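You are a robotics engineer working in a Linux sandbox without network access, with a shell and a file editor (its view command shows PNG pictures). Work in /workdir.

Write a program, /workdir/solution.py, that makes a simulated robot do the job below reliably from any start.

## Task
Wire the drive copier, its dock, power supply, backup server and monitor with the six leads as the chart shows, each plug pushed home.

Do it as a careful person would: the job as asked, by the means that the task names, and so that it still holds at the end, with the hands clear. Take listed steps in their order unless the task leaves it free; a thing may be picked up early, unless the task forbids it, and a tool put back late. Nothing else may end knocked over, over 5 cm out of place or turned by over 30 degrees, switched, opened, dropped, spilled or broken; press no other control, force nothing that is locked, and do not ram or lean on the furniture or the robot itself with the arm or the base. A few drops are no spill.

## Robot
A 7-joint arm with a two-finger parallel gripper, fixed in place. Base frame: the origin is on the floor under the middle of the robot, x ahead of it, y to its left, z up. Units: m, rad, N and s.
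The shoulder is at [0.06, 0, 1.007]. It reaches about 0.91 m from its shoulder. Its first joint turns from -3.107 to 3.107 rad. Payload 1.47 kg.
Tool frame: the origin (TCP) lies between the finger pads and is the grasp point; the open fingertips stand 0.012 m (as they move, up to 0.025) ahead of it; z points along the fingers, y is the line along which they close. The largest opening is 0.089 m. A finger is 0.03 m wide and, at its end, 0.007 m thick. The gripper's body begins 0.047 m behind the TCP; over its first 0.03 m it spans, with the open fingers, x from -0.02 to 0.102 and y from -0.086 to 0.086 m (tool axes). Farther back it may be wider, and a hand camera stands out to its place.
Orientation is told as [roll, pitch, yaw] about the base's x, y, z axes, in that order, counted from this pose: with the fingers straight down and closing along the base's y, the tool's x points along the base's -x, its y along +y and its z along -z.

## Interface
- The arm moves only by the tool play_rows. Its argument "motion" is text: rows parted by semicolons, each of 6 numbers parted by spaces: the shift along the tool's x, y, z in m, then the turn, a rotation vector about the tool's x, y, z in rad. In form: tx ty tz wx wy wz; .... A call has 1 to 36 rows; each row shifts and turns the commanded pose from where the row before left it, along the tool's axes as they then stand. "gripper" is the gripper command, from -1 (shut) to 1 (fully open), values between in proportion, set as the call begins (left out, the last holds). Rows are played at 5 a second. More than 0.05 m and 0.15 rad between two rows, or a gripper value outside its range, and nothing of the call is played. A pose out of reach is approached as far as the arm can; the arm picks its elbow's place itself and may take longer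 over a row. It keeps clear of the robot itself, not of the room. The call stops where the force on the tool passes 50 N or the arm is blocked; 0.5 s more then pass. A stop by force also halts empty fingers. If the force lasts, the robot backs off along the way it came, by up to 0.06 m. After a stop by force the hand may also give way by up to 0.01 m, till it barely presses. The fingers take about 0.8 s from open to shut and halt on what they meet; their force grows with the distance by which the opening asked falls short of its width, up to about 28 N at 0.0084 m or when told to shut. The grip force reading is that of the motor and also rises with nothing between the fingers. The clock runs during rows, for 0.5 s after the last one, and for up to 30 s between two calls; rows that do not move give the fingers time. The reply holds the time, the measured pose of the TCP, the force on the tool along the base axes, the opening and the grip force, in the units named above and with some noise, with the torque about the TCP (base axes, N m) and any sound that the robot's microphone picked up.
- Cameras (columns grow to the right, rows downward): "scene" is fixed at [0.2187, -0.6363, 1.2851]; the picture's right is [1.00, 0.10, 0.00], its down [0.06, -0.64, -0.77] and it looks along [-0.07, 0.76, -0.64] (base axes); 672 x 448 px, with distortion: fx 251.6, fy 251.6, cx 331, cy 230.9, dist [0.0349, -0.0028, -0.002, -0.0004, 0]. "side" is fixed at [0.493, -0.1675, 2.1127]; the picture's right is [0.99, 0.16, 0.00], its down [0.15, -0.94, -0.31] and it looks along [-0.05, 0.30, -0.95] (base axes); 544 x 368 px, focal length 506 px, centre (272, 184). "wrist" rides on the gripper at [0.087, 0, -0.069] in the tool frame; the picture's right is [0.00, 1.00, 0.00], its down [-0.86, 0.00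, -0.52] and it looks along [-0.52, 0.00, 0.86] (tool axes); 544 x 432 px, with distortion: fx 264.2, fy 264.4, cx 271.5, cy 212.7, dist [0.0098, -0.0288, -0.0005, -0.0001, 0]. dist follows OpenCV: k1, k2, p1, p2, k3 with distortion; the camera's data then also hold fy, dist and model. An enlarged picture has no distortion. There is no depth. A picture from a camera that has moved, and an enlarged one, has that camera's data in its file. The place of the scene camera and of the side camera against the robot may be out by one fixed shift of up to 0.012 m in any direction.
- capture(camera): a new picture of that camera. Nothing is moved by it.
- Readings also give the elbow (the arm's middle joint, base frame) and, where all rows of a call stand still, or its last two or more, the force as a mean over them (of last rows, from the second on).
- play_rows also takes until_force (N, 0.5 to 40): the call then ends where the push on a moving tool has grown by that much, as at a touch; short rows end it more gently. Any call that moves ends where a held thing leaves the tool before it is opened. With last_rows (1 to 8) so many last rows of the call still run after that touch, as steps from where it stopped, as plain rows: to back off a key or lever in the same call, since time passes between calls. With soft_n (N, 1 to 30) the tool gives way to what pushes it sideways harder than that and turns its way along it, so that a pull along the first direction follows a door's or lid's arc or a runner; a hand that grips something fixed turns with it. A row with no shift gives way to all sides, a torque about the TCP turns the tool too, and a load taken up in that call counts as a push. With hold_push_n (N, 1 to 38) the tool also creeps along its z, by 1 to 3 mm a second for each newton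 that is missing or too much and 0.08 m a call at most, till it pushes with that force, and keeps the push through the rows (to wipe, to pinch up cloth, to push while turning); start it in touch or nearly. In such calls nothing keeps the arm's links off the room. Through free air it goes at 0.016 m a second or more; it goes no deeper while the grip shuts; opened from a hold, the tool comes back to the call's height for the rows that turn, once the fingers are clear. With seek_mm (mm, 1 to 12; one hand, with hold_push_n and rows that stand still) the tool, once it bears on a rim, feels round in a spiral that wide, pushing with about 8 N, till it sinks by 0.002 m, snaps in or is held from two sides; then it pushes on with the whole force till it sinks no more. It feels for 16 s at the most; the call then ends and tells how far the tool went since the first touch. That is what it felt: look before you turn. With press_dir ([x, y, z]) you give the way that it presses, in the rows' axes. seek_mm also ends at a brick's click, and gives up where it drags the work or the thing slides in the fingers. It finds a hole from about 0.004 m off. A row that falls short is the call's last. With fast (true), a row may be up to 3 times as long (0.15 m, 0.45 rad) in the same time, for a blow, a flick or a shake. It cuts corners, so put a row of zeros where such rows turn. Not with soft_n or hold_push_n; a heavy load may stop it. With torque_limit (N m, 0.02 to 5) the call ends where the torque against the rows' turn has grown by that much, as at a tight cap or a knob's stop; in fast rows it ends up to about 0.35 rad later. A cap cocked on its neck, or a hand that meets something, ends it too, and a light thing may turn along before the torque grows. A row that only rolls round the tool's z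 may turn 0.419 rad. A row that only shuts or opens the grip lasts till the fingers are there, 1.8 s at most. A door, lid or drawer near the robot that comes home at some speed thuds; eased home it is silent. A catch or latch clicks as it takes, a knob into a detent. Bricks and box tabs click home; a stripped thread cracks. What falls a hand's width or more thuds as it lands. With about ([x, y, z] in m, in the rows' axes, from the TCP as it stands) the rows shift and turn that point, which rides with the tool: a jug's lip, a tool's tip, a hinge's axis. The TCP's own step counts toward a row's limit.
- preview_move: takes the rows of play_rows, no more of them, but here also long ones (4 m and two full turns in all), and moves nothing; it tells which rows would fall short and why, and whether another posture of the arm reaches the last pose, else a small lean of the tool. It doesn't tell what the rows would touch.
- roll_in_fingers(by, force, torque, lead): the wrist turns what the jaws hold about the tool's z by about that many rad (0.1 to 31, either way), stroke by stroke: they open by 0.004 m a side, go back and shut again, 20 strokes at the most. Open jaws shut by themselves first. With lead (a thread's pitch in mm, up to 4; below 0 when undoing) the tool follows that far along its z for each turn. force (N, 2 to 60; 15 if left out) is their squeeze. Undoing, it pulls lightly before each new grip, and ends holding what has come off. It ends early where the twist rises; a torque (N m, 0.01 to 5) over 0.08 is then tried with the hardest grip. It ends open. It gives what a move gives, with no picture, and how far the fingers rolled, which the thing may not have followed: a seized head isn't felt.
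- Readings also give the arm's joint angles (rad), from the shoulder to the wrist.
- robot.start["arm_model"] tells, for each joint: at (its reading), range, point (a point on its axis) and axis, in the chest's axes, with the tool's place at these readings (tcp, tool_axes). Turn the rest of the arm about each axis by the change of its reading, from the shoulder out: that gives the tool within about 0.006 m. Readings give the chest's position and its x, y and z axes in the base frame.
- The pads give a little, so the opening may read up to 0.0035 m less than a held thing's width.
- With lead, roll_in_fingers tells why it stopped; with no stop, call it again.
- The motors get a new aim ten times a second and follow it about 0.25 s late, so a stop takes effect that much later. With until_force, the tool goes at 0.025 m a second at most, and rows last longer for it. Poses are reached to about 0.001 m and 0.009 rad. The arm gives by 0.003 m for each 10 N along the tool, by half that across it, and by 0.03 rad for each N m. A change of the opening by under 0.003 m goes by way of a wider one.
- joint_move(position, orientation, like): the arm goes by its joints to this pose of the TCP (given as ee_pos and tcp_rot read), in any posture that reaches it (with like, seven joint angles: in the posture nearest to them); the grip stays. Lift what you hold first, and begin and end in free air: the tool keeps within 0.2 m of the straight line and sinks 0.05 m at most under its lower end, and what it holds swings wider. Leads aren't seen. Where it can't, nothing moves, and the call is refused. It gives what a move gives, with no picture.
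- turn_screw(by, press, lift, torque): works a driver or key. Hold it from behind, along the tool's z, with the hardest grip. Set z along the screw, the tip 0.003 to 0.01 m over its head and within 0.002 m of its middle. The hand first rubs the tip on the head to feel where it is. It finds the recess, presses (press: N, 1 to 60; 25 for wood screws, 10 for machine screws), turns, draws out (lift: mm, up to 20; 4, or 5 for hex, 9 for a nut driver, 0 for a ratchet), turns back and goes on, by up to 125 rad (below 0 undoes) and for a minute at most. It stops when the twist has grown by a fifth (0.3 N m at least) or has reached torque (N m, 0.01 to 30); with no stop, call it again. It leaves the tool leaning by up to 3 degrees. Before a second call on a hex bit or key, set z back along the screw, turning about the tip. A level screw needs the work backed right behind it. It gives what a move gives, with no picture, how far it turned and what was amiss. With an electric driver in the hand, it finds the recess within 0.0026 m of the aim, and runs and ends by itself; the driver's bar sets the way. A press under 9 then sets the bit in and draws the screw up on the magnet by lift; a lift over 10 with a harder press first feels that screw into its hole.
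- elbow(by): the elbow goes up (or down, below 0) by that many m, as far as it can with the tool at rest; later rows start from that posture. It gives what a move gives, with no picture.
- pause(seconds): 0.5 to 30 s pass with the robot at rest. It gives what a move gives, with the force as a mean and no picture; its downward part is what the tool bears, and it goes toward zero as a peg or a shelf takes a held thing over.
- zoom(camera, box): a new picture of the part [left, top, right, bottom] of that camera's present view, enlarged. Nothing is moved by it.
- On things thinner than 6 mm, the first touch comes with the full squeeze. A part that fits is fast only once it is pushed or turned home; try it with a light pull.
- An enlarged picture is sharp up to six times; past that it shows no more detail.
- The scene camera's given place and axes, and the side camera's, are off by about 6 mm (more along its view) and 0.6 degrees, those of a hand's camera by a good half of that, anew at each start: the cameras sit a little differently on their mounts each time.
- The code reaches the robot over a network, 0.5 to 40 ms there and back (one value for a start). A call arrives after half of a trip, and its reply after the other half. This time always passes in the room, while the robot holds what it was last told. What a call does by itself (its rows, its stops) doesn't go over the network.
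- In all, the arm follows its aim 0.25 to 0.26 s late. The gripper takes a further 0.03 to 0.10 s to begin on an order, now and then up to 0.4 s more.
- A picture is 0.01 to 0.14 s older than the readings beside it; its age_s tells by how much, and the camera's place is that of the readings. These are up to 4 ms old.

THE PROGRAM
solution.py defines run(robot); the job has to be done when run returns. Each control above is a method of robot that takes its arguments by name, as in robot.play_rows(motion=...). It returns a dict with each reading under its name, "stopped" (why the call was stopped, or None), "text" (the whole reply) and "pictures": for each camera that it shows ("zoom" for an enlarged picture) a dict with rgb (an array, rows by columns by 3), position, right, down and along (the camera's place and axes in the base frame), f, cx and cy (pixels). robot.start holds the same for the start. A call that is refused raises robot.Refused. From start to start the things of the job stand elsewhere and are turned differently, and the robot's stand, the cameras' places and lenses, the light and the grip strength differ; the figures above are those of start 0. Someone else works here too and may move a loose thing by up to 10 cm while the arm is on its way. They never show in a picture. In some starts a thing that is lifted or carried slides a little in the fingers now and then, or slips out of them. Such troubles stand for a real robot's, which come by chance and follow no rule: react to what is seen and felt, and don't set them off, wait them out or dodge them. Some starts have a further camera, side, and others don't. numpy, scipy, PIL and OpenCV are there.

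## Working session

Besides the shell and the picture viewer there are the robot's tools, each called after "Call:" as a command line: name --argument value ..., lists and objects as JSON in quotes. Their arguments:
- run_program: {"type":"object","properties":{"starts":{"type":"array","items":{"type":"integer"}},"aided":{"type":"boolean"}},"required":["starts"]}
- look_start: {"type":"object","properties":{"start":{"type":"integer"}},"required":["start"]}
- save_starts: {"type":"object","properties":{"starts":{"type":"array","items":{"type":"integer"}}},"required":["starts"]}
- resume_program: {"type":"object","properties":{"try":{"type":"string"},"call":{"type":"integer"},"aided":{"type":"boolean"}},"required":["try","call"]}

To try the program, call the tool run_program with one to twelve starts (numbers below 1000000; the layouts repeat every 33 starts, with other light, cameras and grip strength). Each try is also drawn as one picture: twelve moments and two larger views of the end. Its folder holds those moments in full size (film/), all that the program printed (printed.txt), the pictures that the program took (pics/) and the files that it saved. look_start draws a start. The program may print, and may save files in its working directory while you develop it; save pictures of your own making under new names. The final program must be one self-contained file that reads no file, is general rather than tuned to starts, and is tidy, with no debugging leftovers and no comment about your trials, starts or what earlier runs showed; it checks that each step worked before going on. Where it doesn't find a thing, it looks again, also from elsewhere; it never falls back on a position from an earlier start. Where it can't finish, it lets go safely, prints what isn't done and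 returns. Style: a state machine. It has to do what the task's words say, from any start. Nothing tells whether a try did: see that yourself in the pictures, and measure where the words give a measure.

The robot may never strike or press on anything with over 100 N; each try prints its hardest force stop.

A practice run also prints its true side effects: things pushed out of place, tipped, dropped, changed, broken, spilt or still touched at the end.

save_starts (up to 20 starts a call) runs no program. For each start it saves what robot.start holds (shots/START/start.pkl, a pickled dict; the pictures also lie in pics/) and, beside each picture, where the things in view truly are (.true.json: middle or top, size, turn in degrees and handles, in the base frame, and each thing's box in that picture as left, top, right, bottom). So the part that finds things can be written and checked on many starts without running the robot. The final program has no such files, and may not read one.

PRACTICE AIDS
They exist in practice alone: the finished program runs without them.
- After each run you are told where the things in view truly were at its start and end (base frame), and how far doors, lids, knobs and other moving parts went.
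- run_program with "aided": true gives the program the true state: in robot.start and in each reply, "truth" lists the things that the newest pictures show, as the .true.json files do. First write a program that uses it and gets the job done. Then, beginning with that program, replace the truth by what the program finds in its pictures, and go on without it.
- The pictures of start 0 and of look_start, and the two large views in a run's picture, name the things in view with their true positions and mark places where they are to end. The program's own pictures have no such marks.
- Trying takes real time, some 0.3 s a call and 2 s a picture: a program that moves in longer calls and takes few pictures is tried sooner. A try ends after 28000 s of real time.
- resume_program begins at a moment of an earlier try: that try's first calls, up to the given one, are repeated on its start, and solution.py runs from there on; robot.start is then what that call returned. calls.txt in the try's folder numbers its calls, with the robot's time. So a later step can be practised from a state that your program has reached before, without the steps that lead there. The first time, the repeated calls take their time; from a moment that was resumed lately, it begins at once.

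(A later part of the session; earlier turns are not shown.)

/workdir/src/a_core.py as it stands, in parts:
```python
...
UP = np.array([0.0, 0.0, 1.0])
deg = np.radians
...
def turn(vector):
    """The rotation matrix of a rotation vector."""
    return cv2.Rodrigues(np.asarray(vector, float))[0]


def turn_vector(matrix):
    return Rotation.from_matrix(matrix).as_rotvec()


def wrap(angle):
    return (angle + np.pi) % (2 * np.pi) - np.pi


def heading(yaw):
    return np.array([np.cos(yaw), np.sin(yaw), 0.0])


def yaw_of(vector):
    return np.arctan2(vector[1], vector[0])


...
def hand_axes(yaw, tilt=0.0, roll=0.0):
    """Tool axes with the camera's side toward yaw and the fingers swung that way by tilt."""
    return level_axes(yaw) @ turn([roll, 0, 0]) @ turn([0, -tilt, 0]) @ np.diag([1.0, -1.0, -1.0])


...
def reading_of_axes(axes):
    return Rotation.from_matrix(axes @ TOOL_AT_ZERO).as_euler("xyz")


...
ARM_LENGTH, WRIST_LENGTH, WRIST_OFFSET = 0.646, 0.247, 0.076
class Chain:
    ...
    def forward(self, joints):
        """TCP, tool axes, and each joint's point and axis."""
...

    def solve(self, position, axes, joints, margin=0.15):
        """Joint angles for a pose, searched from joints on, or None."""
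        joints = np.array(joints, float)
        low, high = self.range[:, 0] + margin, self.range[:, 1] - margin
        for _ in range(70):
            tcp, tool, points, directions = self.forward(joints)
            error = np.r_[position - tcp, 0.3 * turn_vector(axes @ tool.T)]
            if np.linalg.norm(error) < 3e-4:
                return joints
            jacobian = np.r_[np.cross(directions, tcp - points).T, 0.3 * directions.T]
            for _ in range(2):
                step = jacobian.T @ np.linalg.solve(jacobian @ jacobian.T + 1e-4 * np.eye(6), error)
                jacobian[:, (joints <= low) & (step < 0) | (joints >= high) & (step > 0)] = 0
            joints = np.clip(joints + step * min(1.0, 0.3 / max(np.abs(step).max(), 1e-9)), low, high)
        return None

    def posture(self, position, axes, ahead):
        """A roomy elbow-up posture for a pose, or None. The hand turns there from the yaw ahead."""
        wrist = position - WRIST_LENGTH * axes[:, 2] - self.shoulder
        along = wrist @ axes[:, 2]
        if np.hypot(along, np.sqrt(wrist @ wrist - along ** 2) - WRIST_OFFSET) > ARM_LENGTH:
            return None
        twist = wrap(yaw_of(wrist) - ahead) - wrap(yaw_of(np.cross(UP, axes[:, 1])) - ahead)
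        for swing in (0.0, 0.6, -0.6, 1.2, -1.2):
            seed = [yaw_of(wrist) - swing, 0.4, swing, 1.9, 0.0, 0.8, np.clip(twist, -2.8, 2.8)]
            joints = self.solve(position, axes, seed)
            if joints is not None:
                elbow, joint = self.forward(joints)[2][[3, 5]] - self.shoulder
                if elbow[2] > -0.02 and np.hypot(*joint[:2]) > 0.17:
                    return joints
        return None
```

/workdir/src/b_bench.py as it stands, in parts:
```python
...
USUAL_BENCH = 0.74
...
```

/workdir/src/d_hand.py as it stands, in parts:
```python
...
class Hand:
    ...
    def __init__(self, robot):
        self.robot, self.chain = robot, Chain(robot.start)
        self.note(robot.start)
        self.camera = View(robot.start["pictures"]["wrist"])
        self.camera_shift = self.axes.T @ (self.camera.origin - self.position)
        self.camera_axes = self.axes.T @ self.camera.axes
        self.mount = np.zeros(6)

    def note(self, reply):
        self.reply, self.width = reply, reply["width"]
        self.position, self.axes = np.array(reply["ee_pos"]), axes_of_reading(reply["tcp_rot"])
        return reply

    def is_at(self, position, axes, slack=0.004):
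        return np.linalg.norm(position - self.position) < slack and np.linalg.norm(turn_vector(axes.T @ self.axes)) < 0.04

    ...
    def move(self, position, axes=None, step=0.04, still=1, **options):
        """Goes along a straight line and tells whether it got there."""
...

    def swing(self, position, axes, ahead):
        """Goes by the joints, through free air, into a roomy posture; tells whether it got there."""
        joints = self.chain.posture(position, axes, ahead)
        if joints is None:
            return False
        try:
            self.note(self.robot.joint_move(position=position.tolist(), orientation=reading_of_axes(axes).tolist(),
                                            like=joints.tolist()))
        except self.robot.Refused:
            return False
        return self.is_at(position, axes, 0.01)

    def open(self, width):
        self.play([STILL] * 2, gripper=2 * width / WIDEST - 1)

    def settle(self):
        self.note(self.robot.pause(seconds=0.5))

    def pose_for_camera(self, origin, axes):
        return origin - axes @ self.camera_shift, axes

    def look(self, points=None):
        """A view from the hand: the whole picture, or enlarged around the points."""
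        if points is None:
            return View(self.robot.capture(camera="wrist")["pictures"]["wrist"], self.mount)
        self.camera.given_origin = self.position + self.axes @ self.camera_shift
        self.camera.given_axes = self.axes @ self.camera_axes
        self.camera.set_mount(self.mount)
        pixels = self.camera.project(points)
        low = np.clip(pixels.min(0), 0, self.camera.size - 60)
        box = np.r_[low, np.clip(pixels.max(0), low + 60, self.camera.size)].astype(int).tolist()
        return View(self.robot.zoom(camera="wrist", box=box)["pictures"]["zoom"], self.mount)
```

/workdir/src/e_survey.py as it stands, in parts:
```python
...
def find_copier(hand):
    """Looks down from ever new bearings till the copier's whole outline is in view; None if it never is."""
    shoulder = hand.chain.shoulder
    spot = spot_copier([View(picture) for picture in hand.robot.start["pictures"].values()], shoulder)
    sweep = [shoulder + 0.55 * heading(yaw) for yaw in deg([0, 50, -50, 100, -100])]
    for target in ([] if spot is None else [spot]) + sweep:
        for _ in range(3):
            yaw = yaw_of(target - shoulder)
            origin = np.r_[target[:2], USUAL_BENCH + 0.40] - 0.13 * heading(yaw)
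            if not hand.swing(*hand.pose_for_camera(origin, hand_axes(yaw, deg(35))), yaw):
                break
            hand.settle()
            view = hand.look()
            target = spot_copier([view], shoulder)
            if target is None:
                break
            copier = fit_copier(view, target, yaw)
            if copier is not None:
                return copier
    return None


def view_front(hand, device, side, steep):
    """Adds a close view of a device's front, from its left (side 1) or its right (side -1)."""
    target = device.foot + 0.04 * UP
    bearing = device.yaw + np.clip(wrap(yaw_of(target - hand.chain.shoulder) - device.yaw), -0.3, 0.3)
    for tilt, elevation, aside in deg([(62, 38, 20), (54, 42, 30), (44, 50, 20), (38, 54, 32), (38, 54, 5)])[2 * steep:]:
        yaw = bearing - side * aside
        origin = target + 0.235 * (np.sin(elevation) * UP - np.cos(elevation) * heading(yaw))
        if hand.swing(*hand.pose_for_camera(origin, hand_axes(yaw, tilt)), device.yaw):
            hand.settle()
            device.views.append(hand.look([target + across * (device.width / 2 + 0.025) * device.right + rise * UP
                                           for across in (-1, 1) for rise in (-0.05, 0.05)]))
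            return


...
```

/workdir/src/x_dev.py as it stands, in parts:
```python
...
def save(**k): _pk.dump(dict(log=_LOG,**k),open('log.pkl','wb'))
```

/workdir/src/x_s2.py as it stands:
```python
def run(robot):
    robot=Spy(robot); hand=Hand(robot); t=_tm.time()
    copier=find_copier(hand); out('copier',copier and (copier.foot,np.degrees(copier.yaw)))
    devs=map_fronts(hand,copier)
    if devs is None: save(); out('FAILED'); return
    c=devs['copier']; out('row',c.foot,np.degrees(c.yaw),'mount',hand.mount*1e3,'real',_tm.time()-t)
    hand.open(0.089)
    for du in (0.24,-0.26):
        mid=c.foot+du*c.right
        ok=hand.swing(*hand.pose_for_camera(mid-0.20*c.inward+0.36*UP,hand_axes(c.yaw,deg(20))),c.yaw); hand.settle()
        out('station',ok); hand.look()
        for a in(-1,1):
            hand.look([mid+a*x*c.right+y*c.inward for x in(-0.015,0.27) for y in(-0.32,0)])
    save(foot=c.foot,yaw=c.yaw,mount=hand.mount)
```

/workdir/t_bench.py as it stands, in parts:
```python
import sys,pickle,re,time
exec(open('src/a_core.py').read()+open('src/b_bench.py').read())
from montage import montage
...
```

View /workdir/v/a.png

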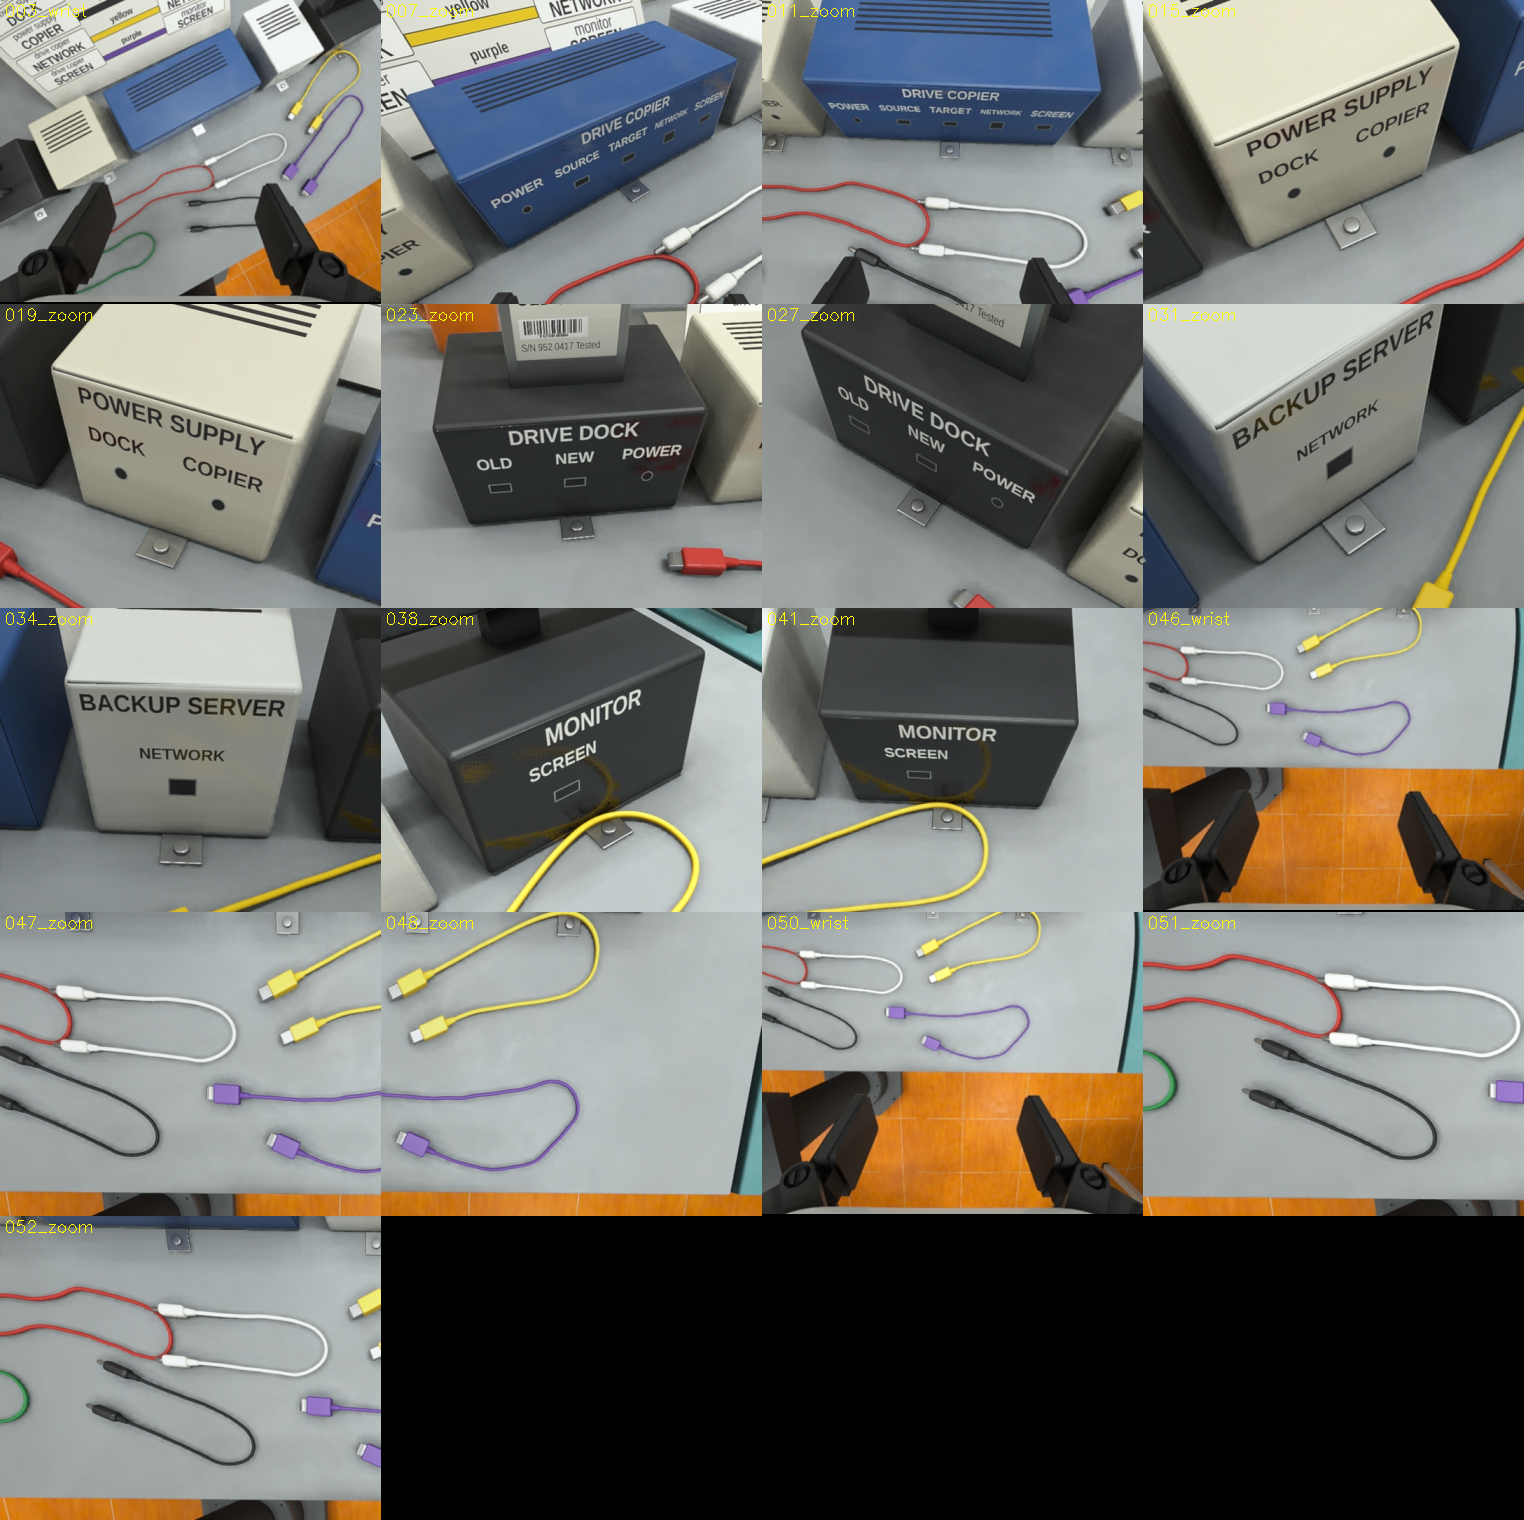

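```bash
cd /workdir; python3 - <<'E'
s=open('src/a_core.py').read()
a=s.index("    def posture(")
s=s[:a]+'''    def is_roomy(self, joints):
        elbow, wrist = self.forward(joints)[2][[3, 5]] - self.shoulder
        return elbow[2] > 0.0 and np.hypot(*wrist[:2]) > 0.17

    def postures(self, position, axes):
        """Yields roomy elbow-up postures for a pose, the plainest first."""
        wrist = position - WRIST_LENGTH * axes[:, 2] - self.shoulder
        along = wrist @ axes[:, 2]
        if np.hypot(along, np.sqrt(wrist @ wrist - along ** 2) - WRIST_OFFSET) > ARM_LENGTH:
            return
        twist = wrap(yaw_of(wrist) - yaw_of(np.cross(UP, axes[:, 1])))
        for swing, bend in ((0.0, 0.8), (0.0, -0.8), (0.6, 0.8), (-0.6, 0.8), (0.6, -0.8), (-0.6, -0.8)):
            for roll in (twist, -twist) if abs(twist) > 2.3 else (twist,):
                seed = [yaw_of(wrist) - swing, 0.4, swing, 1.9, 0.0, bend, np.clip(roll, -2.7, 2.7)]
                joints = self.solve(position, axes, seed)
                if joints is not None and self.is_roomy(joints):
                    yield joints

    def follow(self, joints, poses):
        """The posture after going through the poses on straight lines, or None if the arm gets stuck."""
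        for position, axes in poses:
            start, tool = self.forward(joints)[:2]
            twist = turn_vector(tool.T @ axes)
            count = int(max(np.linalg.norm(position - start) / 0.1, np.linalg.norm(twist) / 0.4)) + 1
            for part in np.arange(1, count + 1) / count:
                joints = self.solve(start + part * (position - start), tool @ turn(part * twist), joints, 12)
                if joints is None or not self.is_roomy(joints):
                    return None
        return joints
'''
s=s.replace("def solve(self, position, axes, joints, margin=0.15):","def solve(self, position, axes, joints, steps=30):")
s=s.replace("low, high = self.range[:, 0] + margin, self.range[:, 1] - margin","low, high = self.range[:, 0] + 0.15, self.range[:, 1] - 0.15")
s=s.replace("for _ in range(70):","for _ in range(steps):")
open('src/a_core.py','w').write(s)

s=open('src/d_hand.py').read()
a=s.index("    def swing(");b=s.index("    def open(")
s=s[:a]+'''    def joint_move(self, joints):
        position, axes = self.chain.forward(joints)[:2]
        try:
            self.note(self.robot.joint_move(position=position.tolist(), orientation=reading_of_axes(axes).tolist(),
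                                            like=joints.tolist()))
        except self.robot.Refused:
            return False
        return self.is_at(position, axes, 0.01)

    def keeps_level(self, joints):
        """Whether the straight way of the joints to a posture keeps the tool close to a straight line."""
        goal = self.chain.forward(joints)[0]
        misses = np.array([self.chain.forward(self.joints + part * (joints - self.joints))[0]
                           - self.position - part * (goal - self.position) for part in (0.2, 0.4, 0.6, 0.8)])
        return misses[:, 2].min() > -0.015 and np.linalg.norm(misses, axis=1).max() < 0.05

    def swing(self, position, axes, postures=None):
        """Goes through free air into a roomy posture, high up if the way is long; tells whether it got there."""
        postures = list(self.chain.postures(position, axes)) if postures is None else postures
        if not postures:
            return False
        joints = min(postures, key=lambda q: np.sum((q - self.joints) ** 2) + 2 * np.sum(q[[2, 4]] ** 2))
        if not self.keeps_level(joints):
            if self.position[2] < self.free_height - 0.01:
                self.move(np.r_[self.position[:2], self.free_height], still=0)
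            if position[2] < self.free_height - 0.01:
                over = self.chain.solve(np.r_[position[:2], self.free_height], axes, joints)
                if over is not None and not self.joint_move(over):
                    return False
        return self.joint_move(joints)

'''+s[b:]
s=s.replace('''        self.reply, self.width = reply, reply["width"]
''','''        self.reply, self.width, self.joints = reply, reply["width"], np.array(reply["joint angles"])
''')
s=s.replace("        self.mount = np.zeros(6)\n","        self.mount, self.free_height = np.zeros(6), USUAL_BENCH + 0.18\n")
s=s.replace('''    def look(self''','''    def perch(self, target, distance, yaws, tilts):
        """Puts the camera where it has the target in the clear part of its picture; tells whether it could."""
        for tilt in tilts:
            for yaw in yaws:
                axes = hand_axes(yaw, tilt)
                sight = axes @ self.camera_axes @ [0.0, -0.3, 1.0]
                if self.swing(*self.pose_for_camera(target - distance * sight, axes)):
                    self.settle()
                    return True
        return False

    def look(self''')
open('src/d_hand.py','w').write(s)

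s=open('src/e_survey.py').read()
s=s.replace('''            origin = np.r_[target[:2], USUAL_BENCH + 0.40] - 0.13 * heading(yaw)
            if not hand.swing(*hand.pose_for_camera(origin, hand_axes(yaw, deg(35))), yaw):
                break
            hand.settle()
''','''            if not hand.perch(np.r_[target[:2], USUAL_BENCH], 0.39, [yaw], deg([33, 20, 45])):
                break
''')
s=s.replace("deg([(62, 38, 20), (54, 42, 30), (44, 50, 20), (38, 54, 32), (38, 54, 5)])[2 * steep:]","deg([(54, 42, 22), (46, 46, 22), (38, 54, 22), (34, 56, 32), (38, 54, 5)])[2 * steep:]")
s=s.replace("hand_axes(yaw, tilt)), device.yaw):","hand_axes(yaw, tilt))):")
open('src/e_survey.py','w').write(s)
s=open('src/x_s2.py').read()
s=s.replace("ok=hand.swing(*hand.pose_for_camera(mid-0.20*c.inward+0.36*UP,hand_axes(c.yaw,deg(20))),c.yaw); hand.settle()","ok=hand.perch(mid-0.17*c.inward,0.36,[c.yaw],deg([15,0,30,45]))")
s=s.replace("    save(foot","""    import itertools
    for du in (-0.40,-0.04,0.2):
        for dn in (-0.15,):
            T=c.foot+du*c.right+dn*c.inward
            if hand.perch(T,0.2,[c.yaw+np.pi/2,c.yaw],deg([30,15,0])): hand.look([T+a*c.right+b*c.inward for a in(-.07,.07) for b in(-.11,.11)])
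    save(foot""")
open('src/x_s2.py','w').write(s)
E
cat src/a_core.py src/b_bench.py src/d_hand.py src/e_survey.py src/x_dev.py src/x_s2.py > solution.py
```

```text
(no output)
```

Call:
run_program --starts '[1,3]'

```text
start 1: the program ran to its end; ended at 77 s after 69 calls; force stops 0; side effects: none; picture: runs/012_start1/film.png
truly, at the start (base frame, m): red lead middle [0.438, -0.129, 0.742]; red plug middle [0.42, 0.033, 0.745], turned -9.0 degrees; red plug middle [0.472, 0.025, 0.745], turned -9.0 degrees; green lead middle [0.36, 0.045, 0.742]; green plug middle [0.338, 0.206, 0.745], turned -2.0 degrees; green plug middle [0.39, 0.204, 0.745], turned -2.0 degrees; white lead middle [0.414, -0.361, 0.743]; white plug middle [0.395, -0.261, 0.746], turned -4.0 degrees; white plug middle [0.447, -0.264, 0.746], turned -4.0 degrees; black lead middle [0.32, -0.274, 0.743]; black plug middle [0.337, -0.173, 0.746], turned -24.0 degrees; black plug middle [0.384, -0.194, 0.746], turned -24.0 degrees; yellow lead middle [0.477, -0.597, 0.744]; yellow plug middle [0.41, -0.502, 0.746], turned 26.0 degrees; yellow plug middle [0.457, -0.479, 0.746], turned 26.0 degrees; purple lead middle [0.374, -0.533, 0.743]
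truly, at the end (base frame, m): red lead middle [0.438, -0.129, 0.742]; red plug middle [0.42, 0.033, 0.745], turned -9.0 degrees; red plug middle [0.472, 0.025, 0.745], turned -9.0 degrees; green lead middle [0.36, 0.045, 0.742]; green plug middle [0.338, 0.206, 0.745], turned -2.0 degrees; green plug middle [0.39, 0.204, 0.745], turned -2.0 degrees; white lead middle [0.414, -0.361, 0.743]; white plug middle [0.395, -0.261, 0.746], turned -4.0 degrees; white plug middle [0.447, -0.264, 0.746], turned -4.0 degrees; black lead middle [0.32, -0.274, 0.743]; black plug middle [0.337, -0.173, 0.746], turned -24.0 degrees; black plug middle [0.384, -0.194, 0.746], turned -24.0 degrees; yellow lead middle [0.477, -0.597, 0.744]; yellow plug middle [0.41, -0.502, 0.746], turned 26.0 degrees; yellow plug middle [0.457, -0.479, 0.746], turned 26.0 degrees; purple lead middle [0.374, -0.533, 0.743]

start 3: the program ran to its end; ended at 81 s after 71 calls; force stops 0; side effects: none; picture: runs/012_start3/film.png
truly, at the start (base frame, m): red lead middle [0.409, 0.285, 0.742]; red plug middle [0.325, 0.419, 0.745], turned 29.0 degrees; red plug middle [0.369, 0.444, 0.745], turned 22.0 degrees; green lead middle [0.436, 0.206, 0.745]; green plug middle [0.289, 0.284, 0.745], turned 56.0 degrees; green plug middle [0.315, 0.299, 0.745], turned 48.0 degrees; white lead middle [0.679, 0.092, 0.743]; white plug middle [0.577, 0.103, 0.746], turned 69.0 degrees; white plug middle [0.596, 0.152, 0.746], turned 69.0 degrees; black lead middle [0.564, 0.222, 0.743]; black plug middle [0.469, 0.26, 0.746], turned 53.0 degrees; black plug middle [0.498, 0.301, 0.746], turned 55.0 degrees; yellow lead middle [0.803, -0.073, 0.743]; yellow plug middle [0.734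, 0.025, 0.746], turned 22.0 degrees; yellow plug middle [0.783, 0.044, 0.746], turned 22.0 degrees; purple lead middle [0.738, -0.108, 0.743]
truly, at the end (base frame, m): red lead middle [0.409, 0.285, 0.742]; red plug middle [0.325, 0.419, 0.745], turned 29.0 degrees; red plug middle [0.369, 0.444, 0.745], turned 22.0 degrees; green lead middle [0.436, 0.206, 0.745]; green plug middle [0.289, 0.284, 0.745], turned 56.0 degrees; green plug middle [0.315, 0.299, 0.745], turned 48.0 degrees; white lead middle [0.679, 0.092, 0.743]; white plug middle [0.577, 0.103, 0.746], turned 69.0 degrees; white plug middle [0.596, 0.152, 0.746], turned 69.0 degrees; black lead middle [0.564, 0.222, 0.743]; black plug middle [0.469, 0.26, 0.746], turned 53.0 degrees; black plug middle [0.498, 0.301, 0.746], turned 55.0 degrees; yellow lead middle [0.803, -0.073, 0.743]; yellow plug middle [0.734, 0.025, 0.746], turned 22.0 degrees; yellow plug middle [0.783, 0.044, 0.746], turned 22.0 degrees; purple lead middle [0.738, -0.108, 0.743]
```

```bash
cd /workdir; cat runs/012_start1/dev.txt | grep -v pic | cut -c1-200; grep -v '#' runs/012_start3/dev.txt
```

```text
   #1 joint_move joint_move<swing<perch<find_copier t 3.2 p [0.4382, -0.2044, 1.02] F [0.1, -0.5, 0.6] w 0.0888 q [-0.5 -0.5 -0.   2.6 -0.   0.5  0. ]  
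copier (array([ 0.5298, -0.2708,  0.7412]), np.float64(-0.9636417308101566))
   REFUSED joint_move joint_move<swing<view_front<map_fronts it found no way there; nothing moved
   REFUSED joint_move joint_move<swing<view_front<map_fronts it found no way there; nothing moved
   #4 joint_move joint_move<swing<view_front<map_fronts t 6.1 p [0.4038, -0.1654, 0.8627] F [0.4, -0.1, 0.0] w 0.0888 q [-1.1 -0.3  0.8  3.   0.2 -0.2  0.3]  
   #7 play_rows move<swing<view_front<map_fronts t 8.0 p [0.4036, -0.1655, 0.9195] F [0.5, -0.1, 0.6] w 0.0888 q [-0.8 -0.6  0.5  3.   0.2  0.1  0.2]  
   #8 joint_move joint_move<swing<view_front<map_fronts t 10.9 p [0.3661, -0.2822, 0.9205] F [0.4, -0.5, 0.6] w 0.0888 q [-1.1 -0.3  0.2  2.6  1.   0.7 -1.8]  
   #9 joint_move joint_move<swing<view_front<map_fronts t 11.9 p [0.3663, -0.2818, 0.8624] F [-0.1, -0.1, -0.9] w 0.0888 q [-1.2 -0.1  0.2  2.6  1.2  0.6 -2. ]  
   #12 play_rows move<swing<view_front<map_fronts t 14.3 p [0.3666, -0.2831, 0.9201] F [0.0, -0.9, 0.8] w 0.0888 q [-1.2 -0.3  0.2  2.6  1.1  0.7 -1.8]  
   #13 joint_move joint_move<swing<view_front<map_fronts t 16.6 p [0.3846, 0.0204, 0.9201] F [-0.2, -0.6, -0.1] w 0.0888 q [ 0.2 -0.3  0.4  2.6  2.2 -0.6 -1.3]  
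   #14 joint_move joint_move<swing<view_front<map_fronts t 17.9 p [0.3848, 0.0202, 0.8615] F [0.8, -1.3, 0.2] w 0.0888 q [ 0.1 -0.1  0.6  2.8  1.8 -0.6 -0.7]  
   #17 play_rows move<swing<view_front<map_fronts t 19.9 p [0.3862, 0.0205, 0.9191] F [0.4, -0.4, -1.1] w 0.0888 q [ 0.2 -0.3  0.4  2.6  2.2 -0.6 -1.3]  
   #18 joint_move joint_move<swing<view_front<map_fronts t 22.1 p [0.3642, -0.1038, 0.8266] F [0.2, -0.2, 0.1] w 0.0888 q [-0.4 -0.3 -0.2  3.   1.9  0.7 -2.6]  
   #21 play_rows move<swing<view_front<map_fronts t 25.0 p [0.3637, -0.1036, 0.9177] F [-0.1, 0.0, 0.0] w 0.0888 q [-0.8 -0.8  0.1  3.1  1.4  0.8 -2. ]  
   #22 joint_move joint_move<swing<view_front<map_fronts t 30.8 p [0.3623, 0.1326, 0.8267] F [-0.5, -1.0, 0.4] w 0.0888 q [ 0.9 -0.3 -0.2  3.  -1.9  0.8  2.6]  
   #25 play_rows move<swing<view_front<map_fronts t 33.0 p [0.3621, 0.1318, 0.9194] F [0.6, -0.2, 0.3] w 0.0888 q [ 0.9 -0.8 -0.2  3.  -1.5  0.8  2. ]  
   #26 joint_move joint_move<swing<view_front<map_fronts t 35.3 p [0.3946, 0.011, 0.9198] F [0.2, 0.4, -0.2] w 0.0888 q [-0.1 -0.2 -0.4  2.6 -2.2 -0.6  1.3]  
   #27 joint_move joint_move<swing<view_front<map_fronts t 36.6 p [0.3946, 0.011, 0.8617] F [-0.4, -0.3, 0.2] w 0.0888 q [-0.1 -0.1 -0.5  2.8 -1.8 -0.6  0.7]  
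   #30 joint_move joint_move<swing<view_front<map_fronts t 40.1 p [0.3988, -0.3813, 0.8624] F [-0.2, 1.0, 0.4] w 0.0888 q [-0.7  0.2 -0.4  2.4 -1.2 -0.3  0.9]  
   #33 play_rows move<swing<view_front<map_fronts t 43.0 p [0.3995, -0.3817, 0.9194] F [0.1, -1.0, 0.4] w 0.0888 q [-0.6  0.2 -0.5  2.1 -2.2 -0.4  2. ]  
   #34 joint_move joint_move<swing<view_front<map_fronts t 44.8 p [0.3564, -0.4991, 0.9201] F [0.3, -0.2, -0.4] w 0.0888 q [-1.3  0.9 -0.2  1.3 -1.9 -1.3  1.1]  
   #35 joint_move joint_move<swing<view_front<map_fronts t 45.7 p [0.356, -0.4987, 0.8265] F [-0.4, 1.0, -1.0] w 0.0888 q [-1.3  1.  -0.2  1.3 -1.9 -1.2  0.9]  
   #38 joint_move joint_move<swing<view_front<map_fronts t 48.9 p [0.3934, -0.5328, 0.8264] F [0.6, 1.1, -0.8] w 0.0888 q [-1.1  0.7 -0.2  2.1 -0.8 -0.7  0.5]  
   #41 play_rows move<swing<view_front<map_fronts t 51.8 p [0.3943, -0.5306, 0.9196] F [-0.9, 0.5, 0.2] w 0.0888 q [-1.2  0.4 -0.1  2.  -1.2 -0.5  0.8]  
   #42 joint_move joint_move<swing<view_front<map_fronts t 55.7 p [0.3608, -0.6529, 0.9196] F [0.4, 0.9, -0.2] w 0.0888 q [-1.7  1.   0.7  1.1  0.1  1.1 -1.4]  
   #43 joint_move joint_move<swing<view_front<map_fronts t 56.7 p [0.3599, -0.6531, 0.8616] F [0.6, 0.5, -0.1] w 0.0888 q [-1.7  1.   0.7  1.1  0.1  1.  -1.5]  
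row [ 0.5269 -0.2754  0.7393] 0.02290581057834556 mount [ 2.8518  1.3036  1.5019  4.1517  1.5879 -6.8132] real 61.67361116409302
   #46 play_rows open t 60.5 p [0.3599, -0.6531, 0.8619] F [0.6, 0.3, -0.3] w 0.0888 q [-1.7  1.   0.7  1.1  0.1  1.  -1.5]  
   #47 joint_move joint_move<swing<perch t 62.1 p [0.2866, -0.5161, 1.0252] F [0.4, -0.2, -0.7] w 0.0888 q [-1.5  0.2  0.3  1.6  0.2  1.2 -1.3]  
station True
   #52 joint_move joint_move<swing<perch t 65.0 p [0.3622, -0.0159, 1.0332] F [0.4, 0.4, 0.7] w 0.0888 q [-0.7 -0.7  0.5  2.4  0.3  1.4 -0.4]  
station True
   #57 joint_move joint_move<swing<perch t 68.9 p [0.3767, 0.0273, 0.836] F [0.0, 0.0, -0.9] w 0.0888 q [-0.4 -0.2  0.2  2.7  0.7  0.9 -2.3]  
   #60 play_rows move<swing<perch t 71.1 p [0.3771, 0.0288, 0.9201] F [0.0, -0.5, 0.3] w 0.0888 q [-0.4 -0.4  0.2  2.6  0.6  1.2 -2.2]  
   #61 joint_move joint_move<swing<perch t 72.8 p [0.376, -0.3331, 0.9189] F [-1.1, 0.0, -0.9] w 0.0888 q [-0.9  0.4 -0.1  1.7  0.3  1.5 -2.6]  
   #62 joint_move joint_move<swing<perch t 73.8 p [0.3775, -0.3321, 0.836] F [0.0, -0.4, -0.1] w 0.0888 q [-0.9  0.5 -0.1  1.8  0.3  1.3 -2.7]  
   #65 joint_move joint_move<swing<perch t 76.4 p [0.2798, -0.4761, 0.8363] F [0.2, 0.7, 0.8] w 0.0888 q [-1.   0.3 -0.3  2.1  0.9  0.8 -2. ]  
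copier (array([0.6747, 0.2142, 0.7424]), np.float64(45.150227893676174))
row [0.6735 0.2136 0.7401] 44.99385475125743 mount [ 2.2071  0.305   3.5171  2.0804 -9.6215  1.5842] real 64.26072025299072
station True
station True
```

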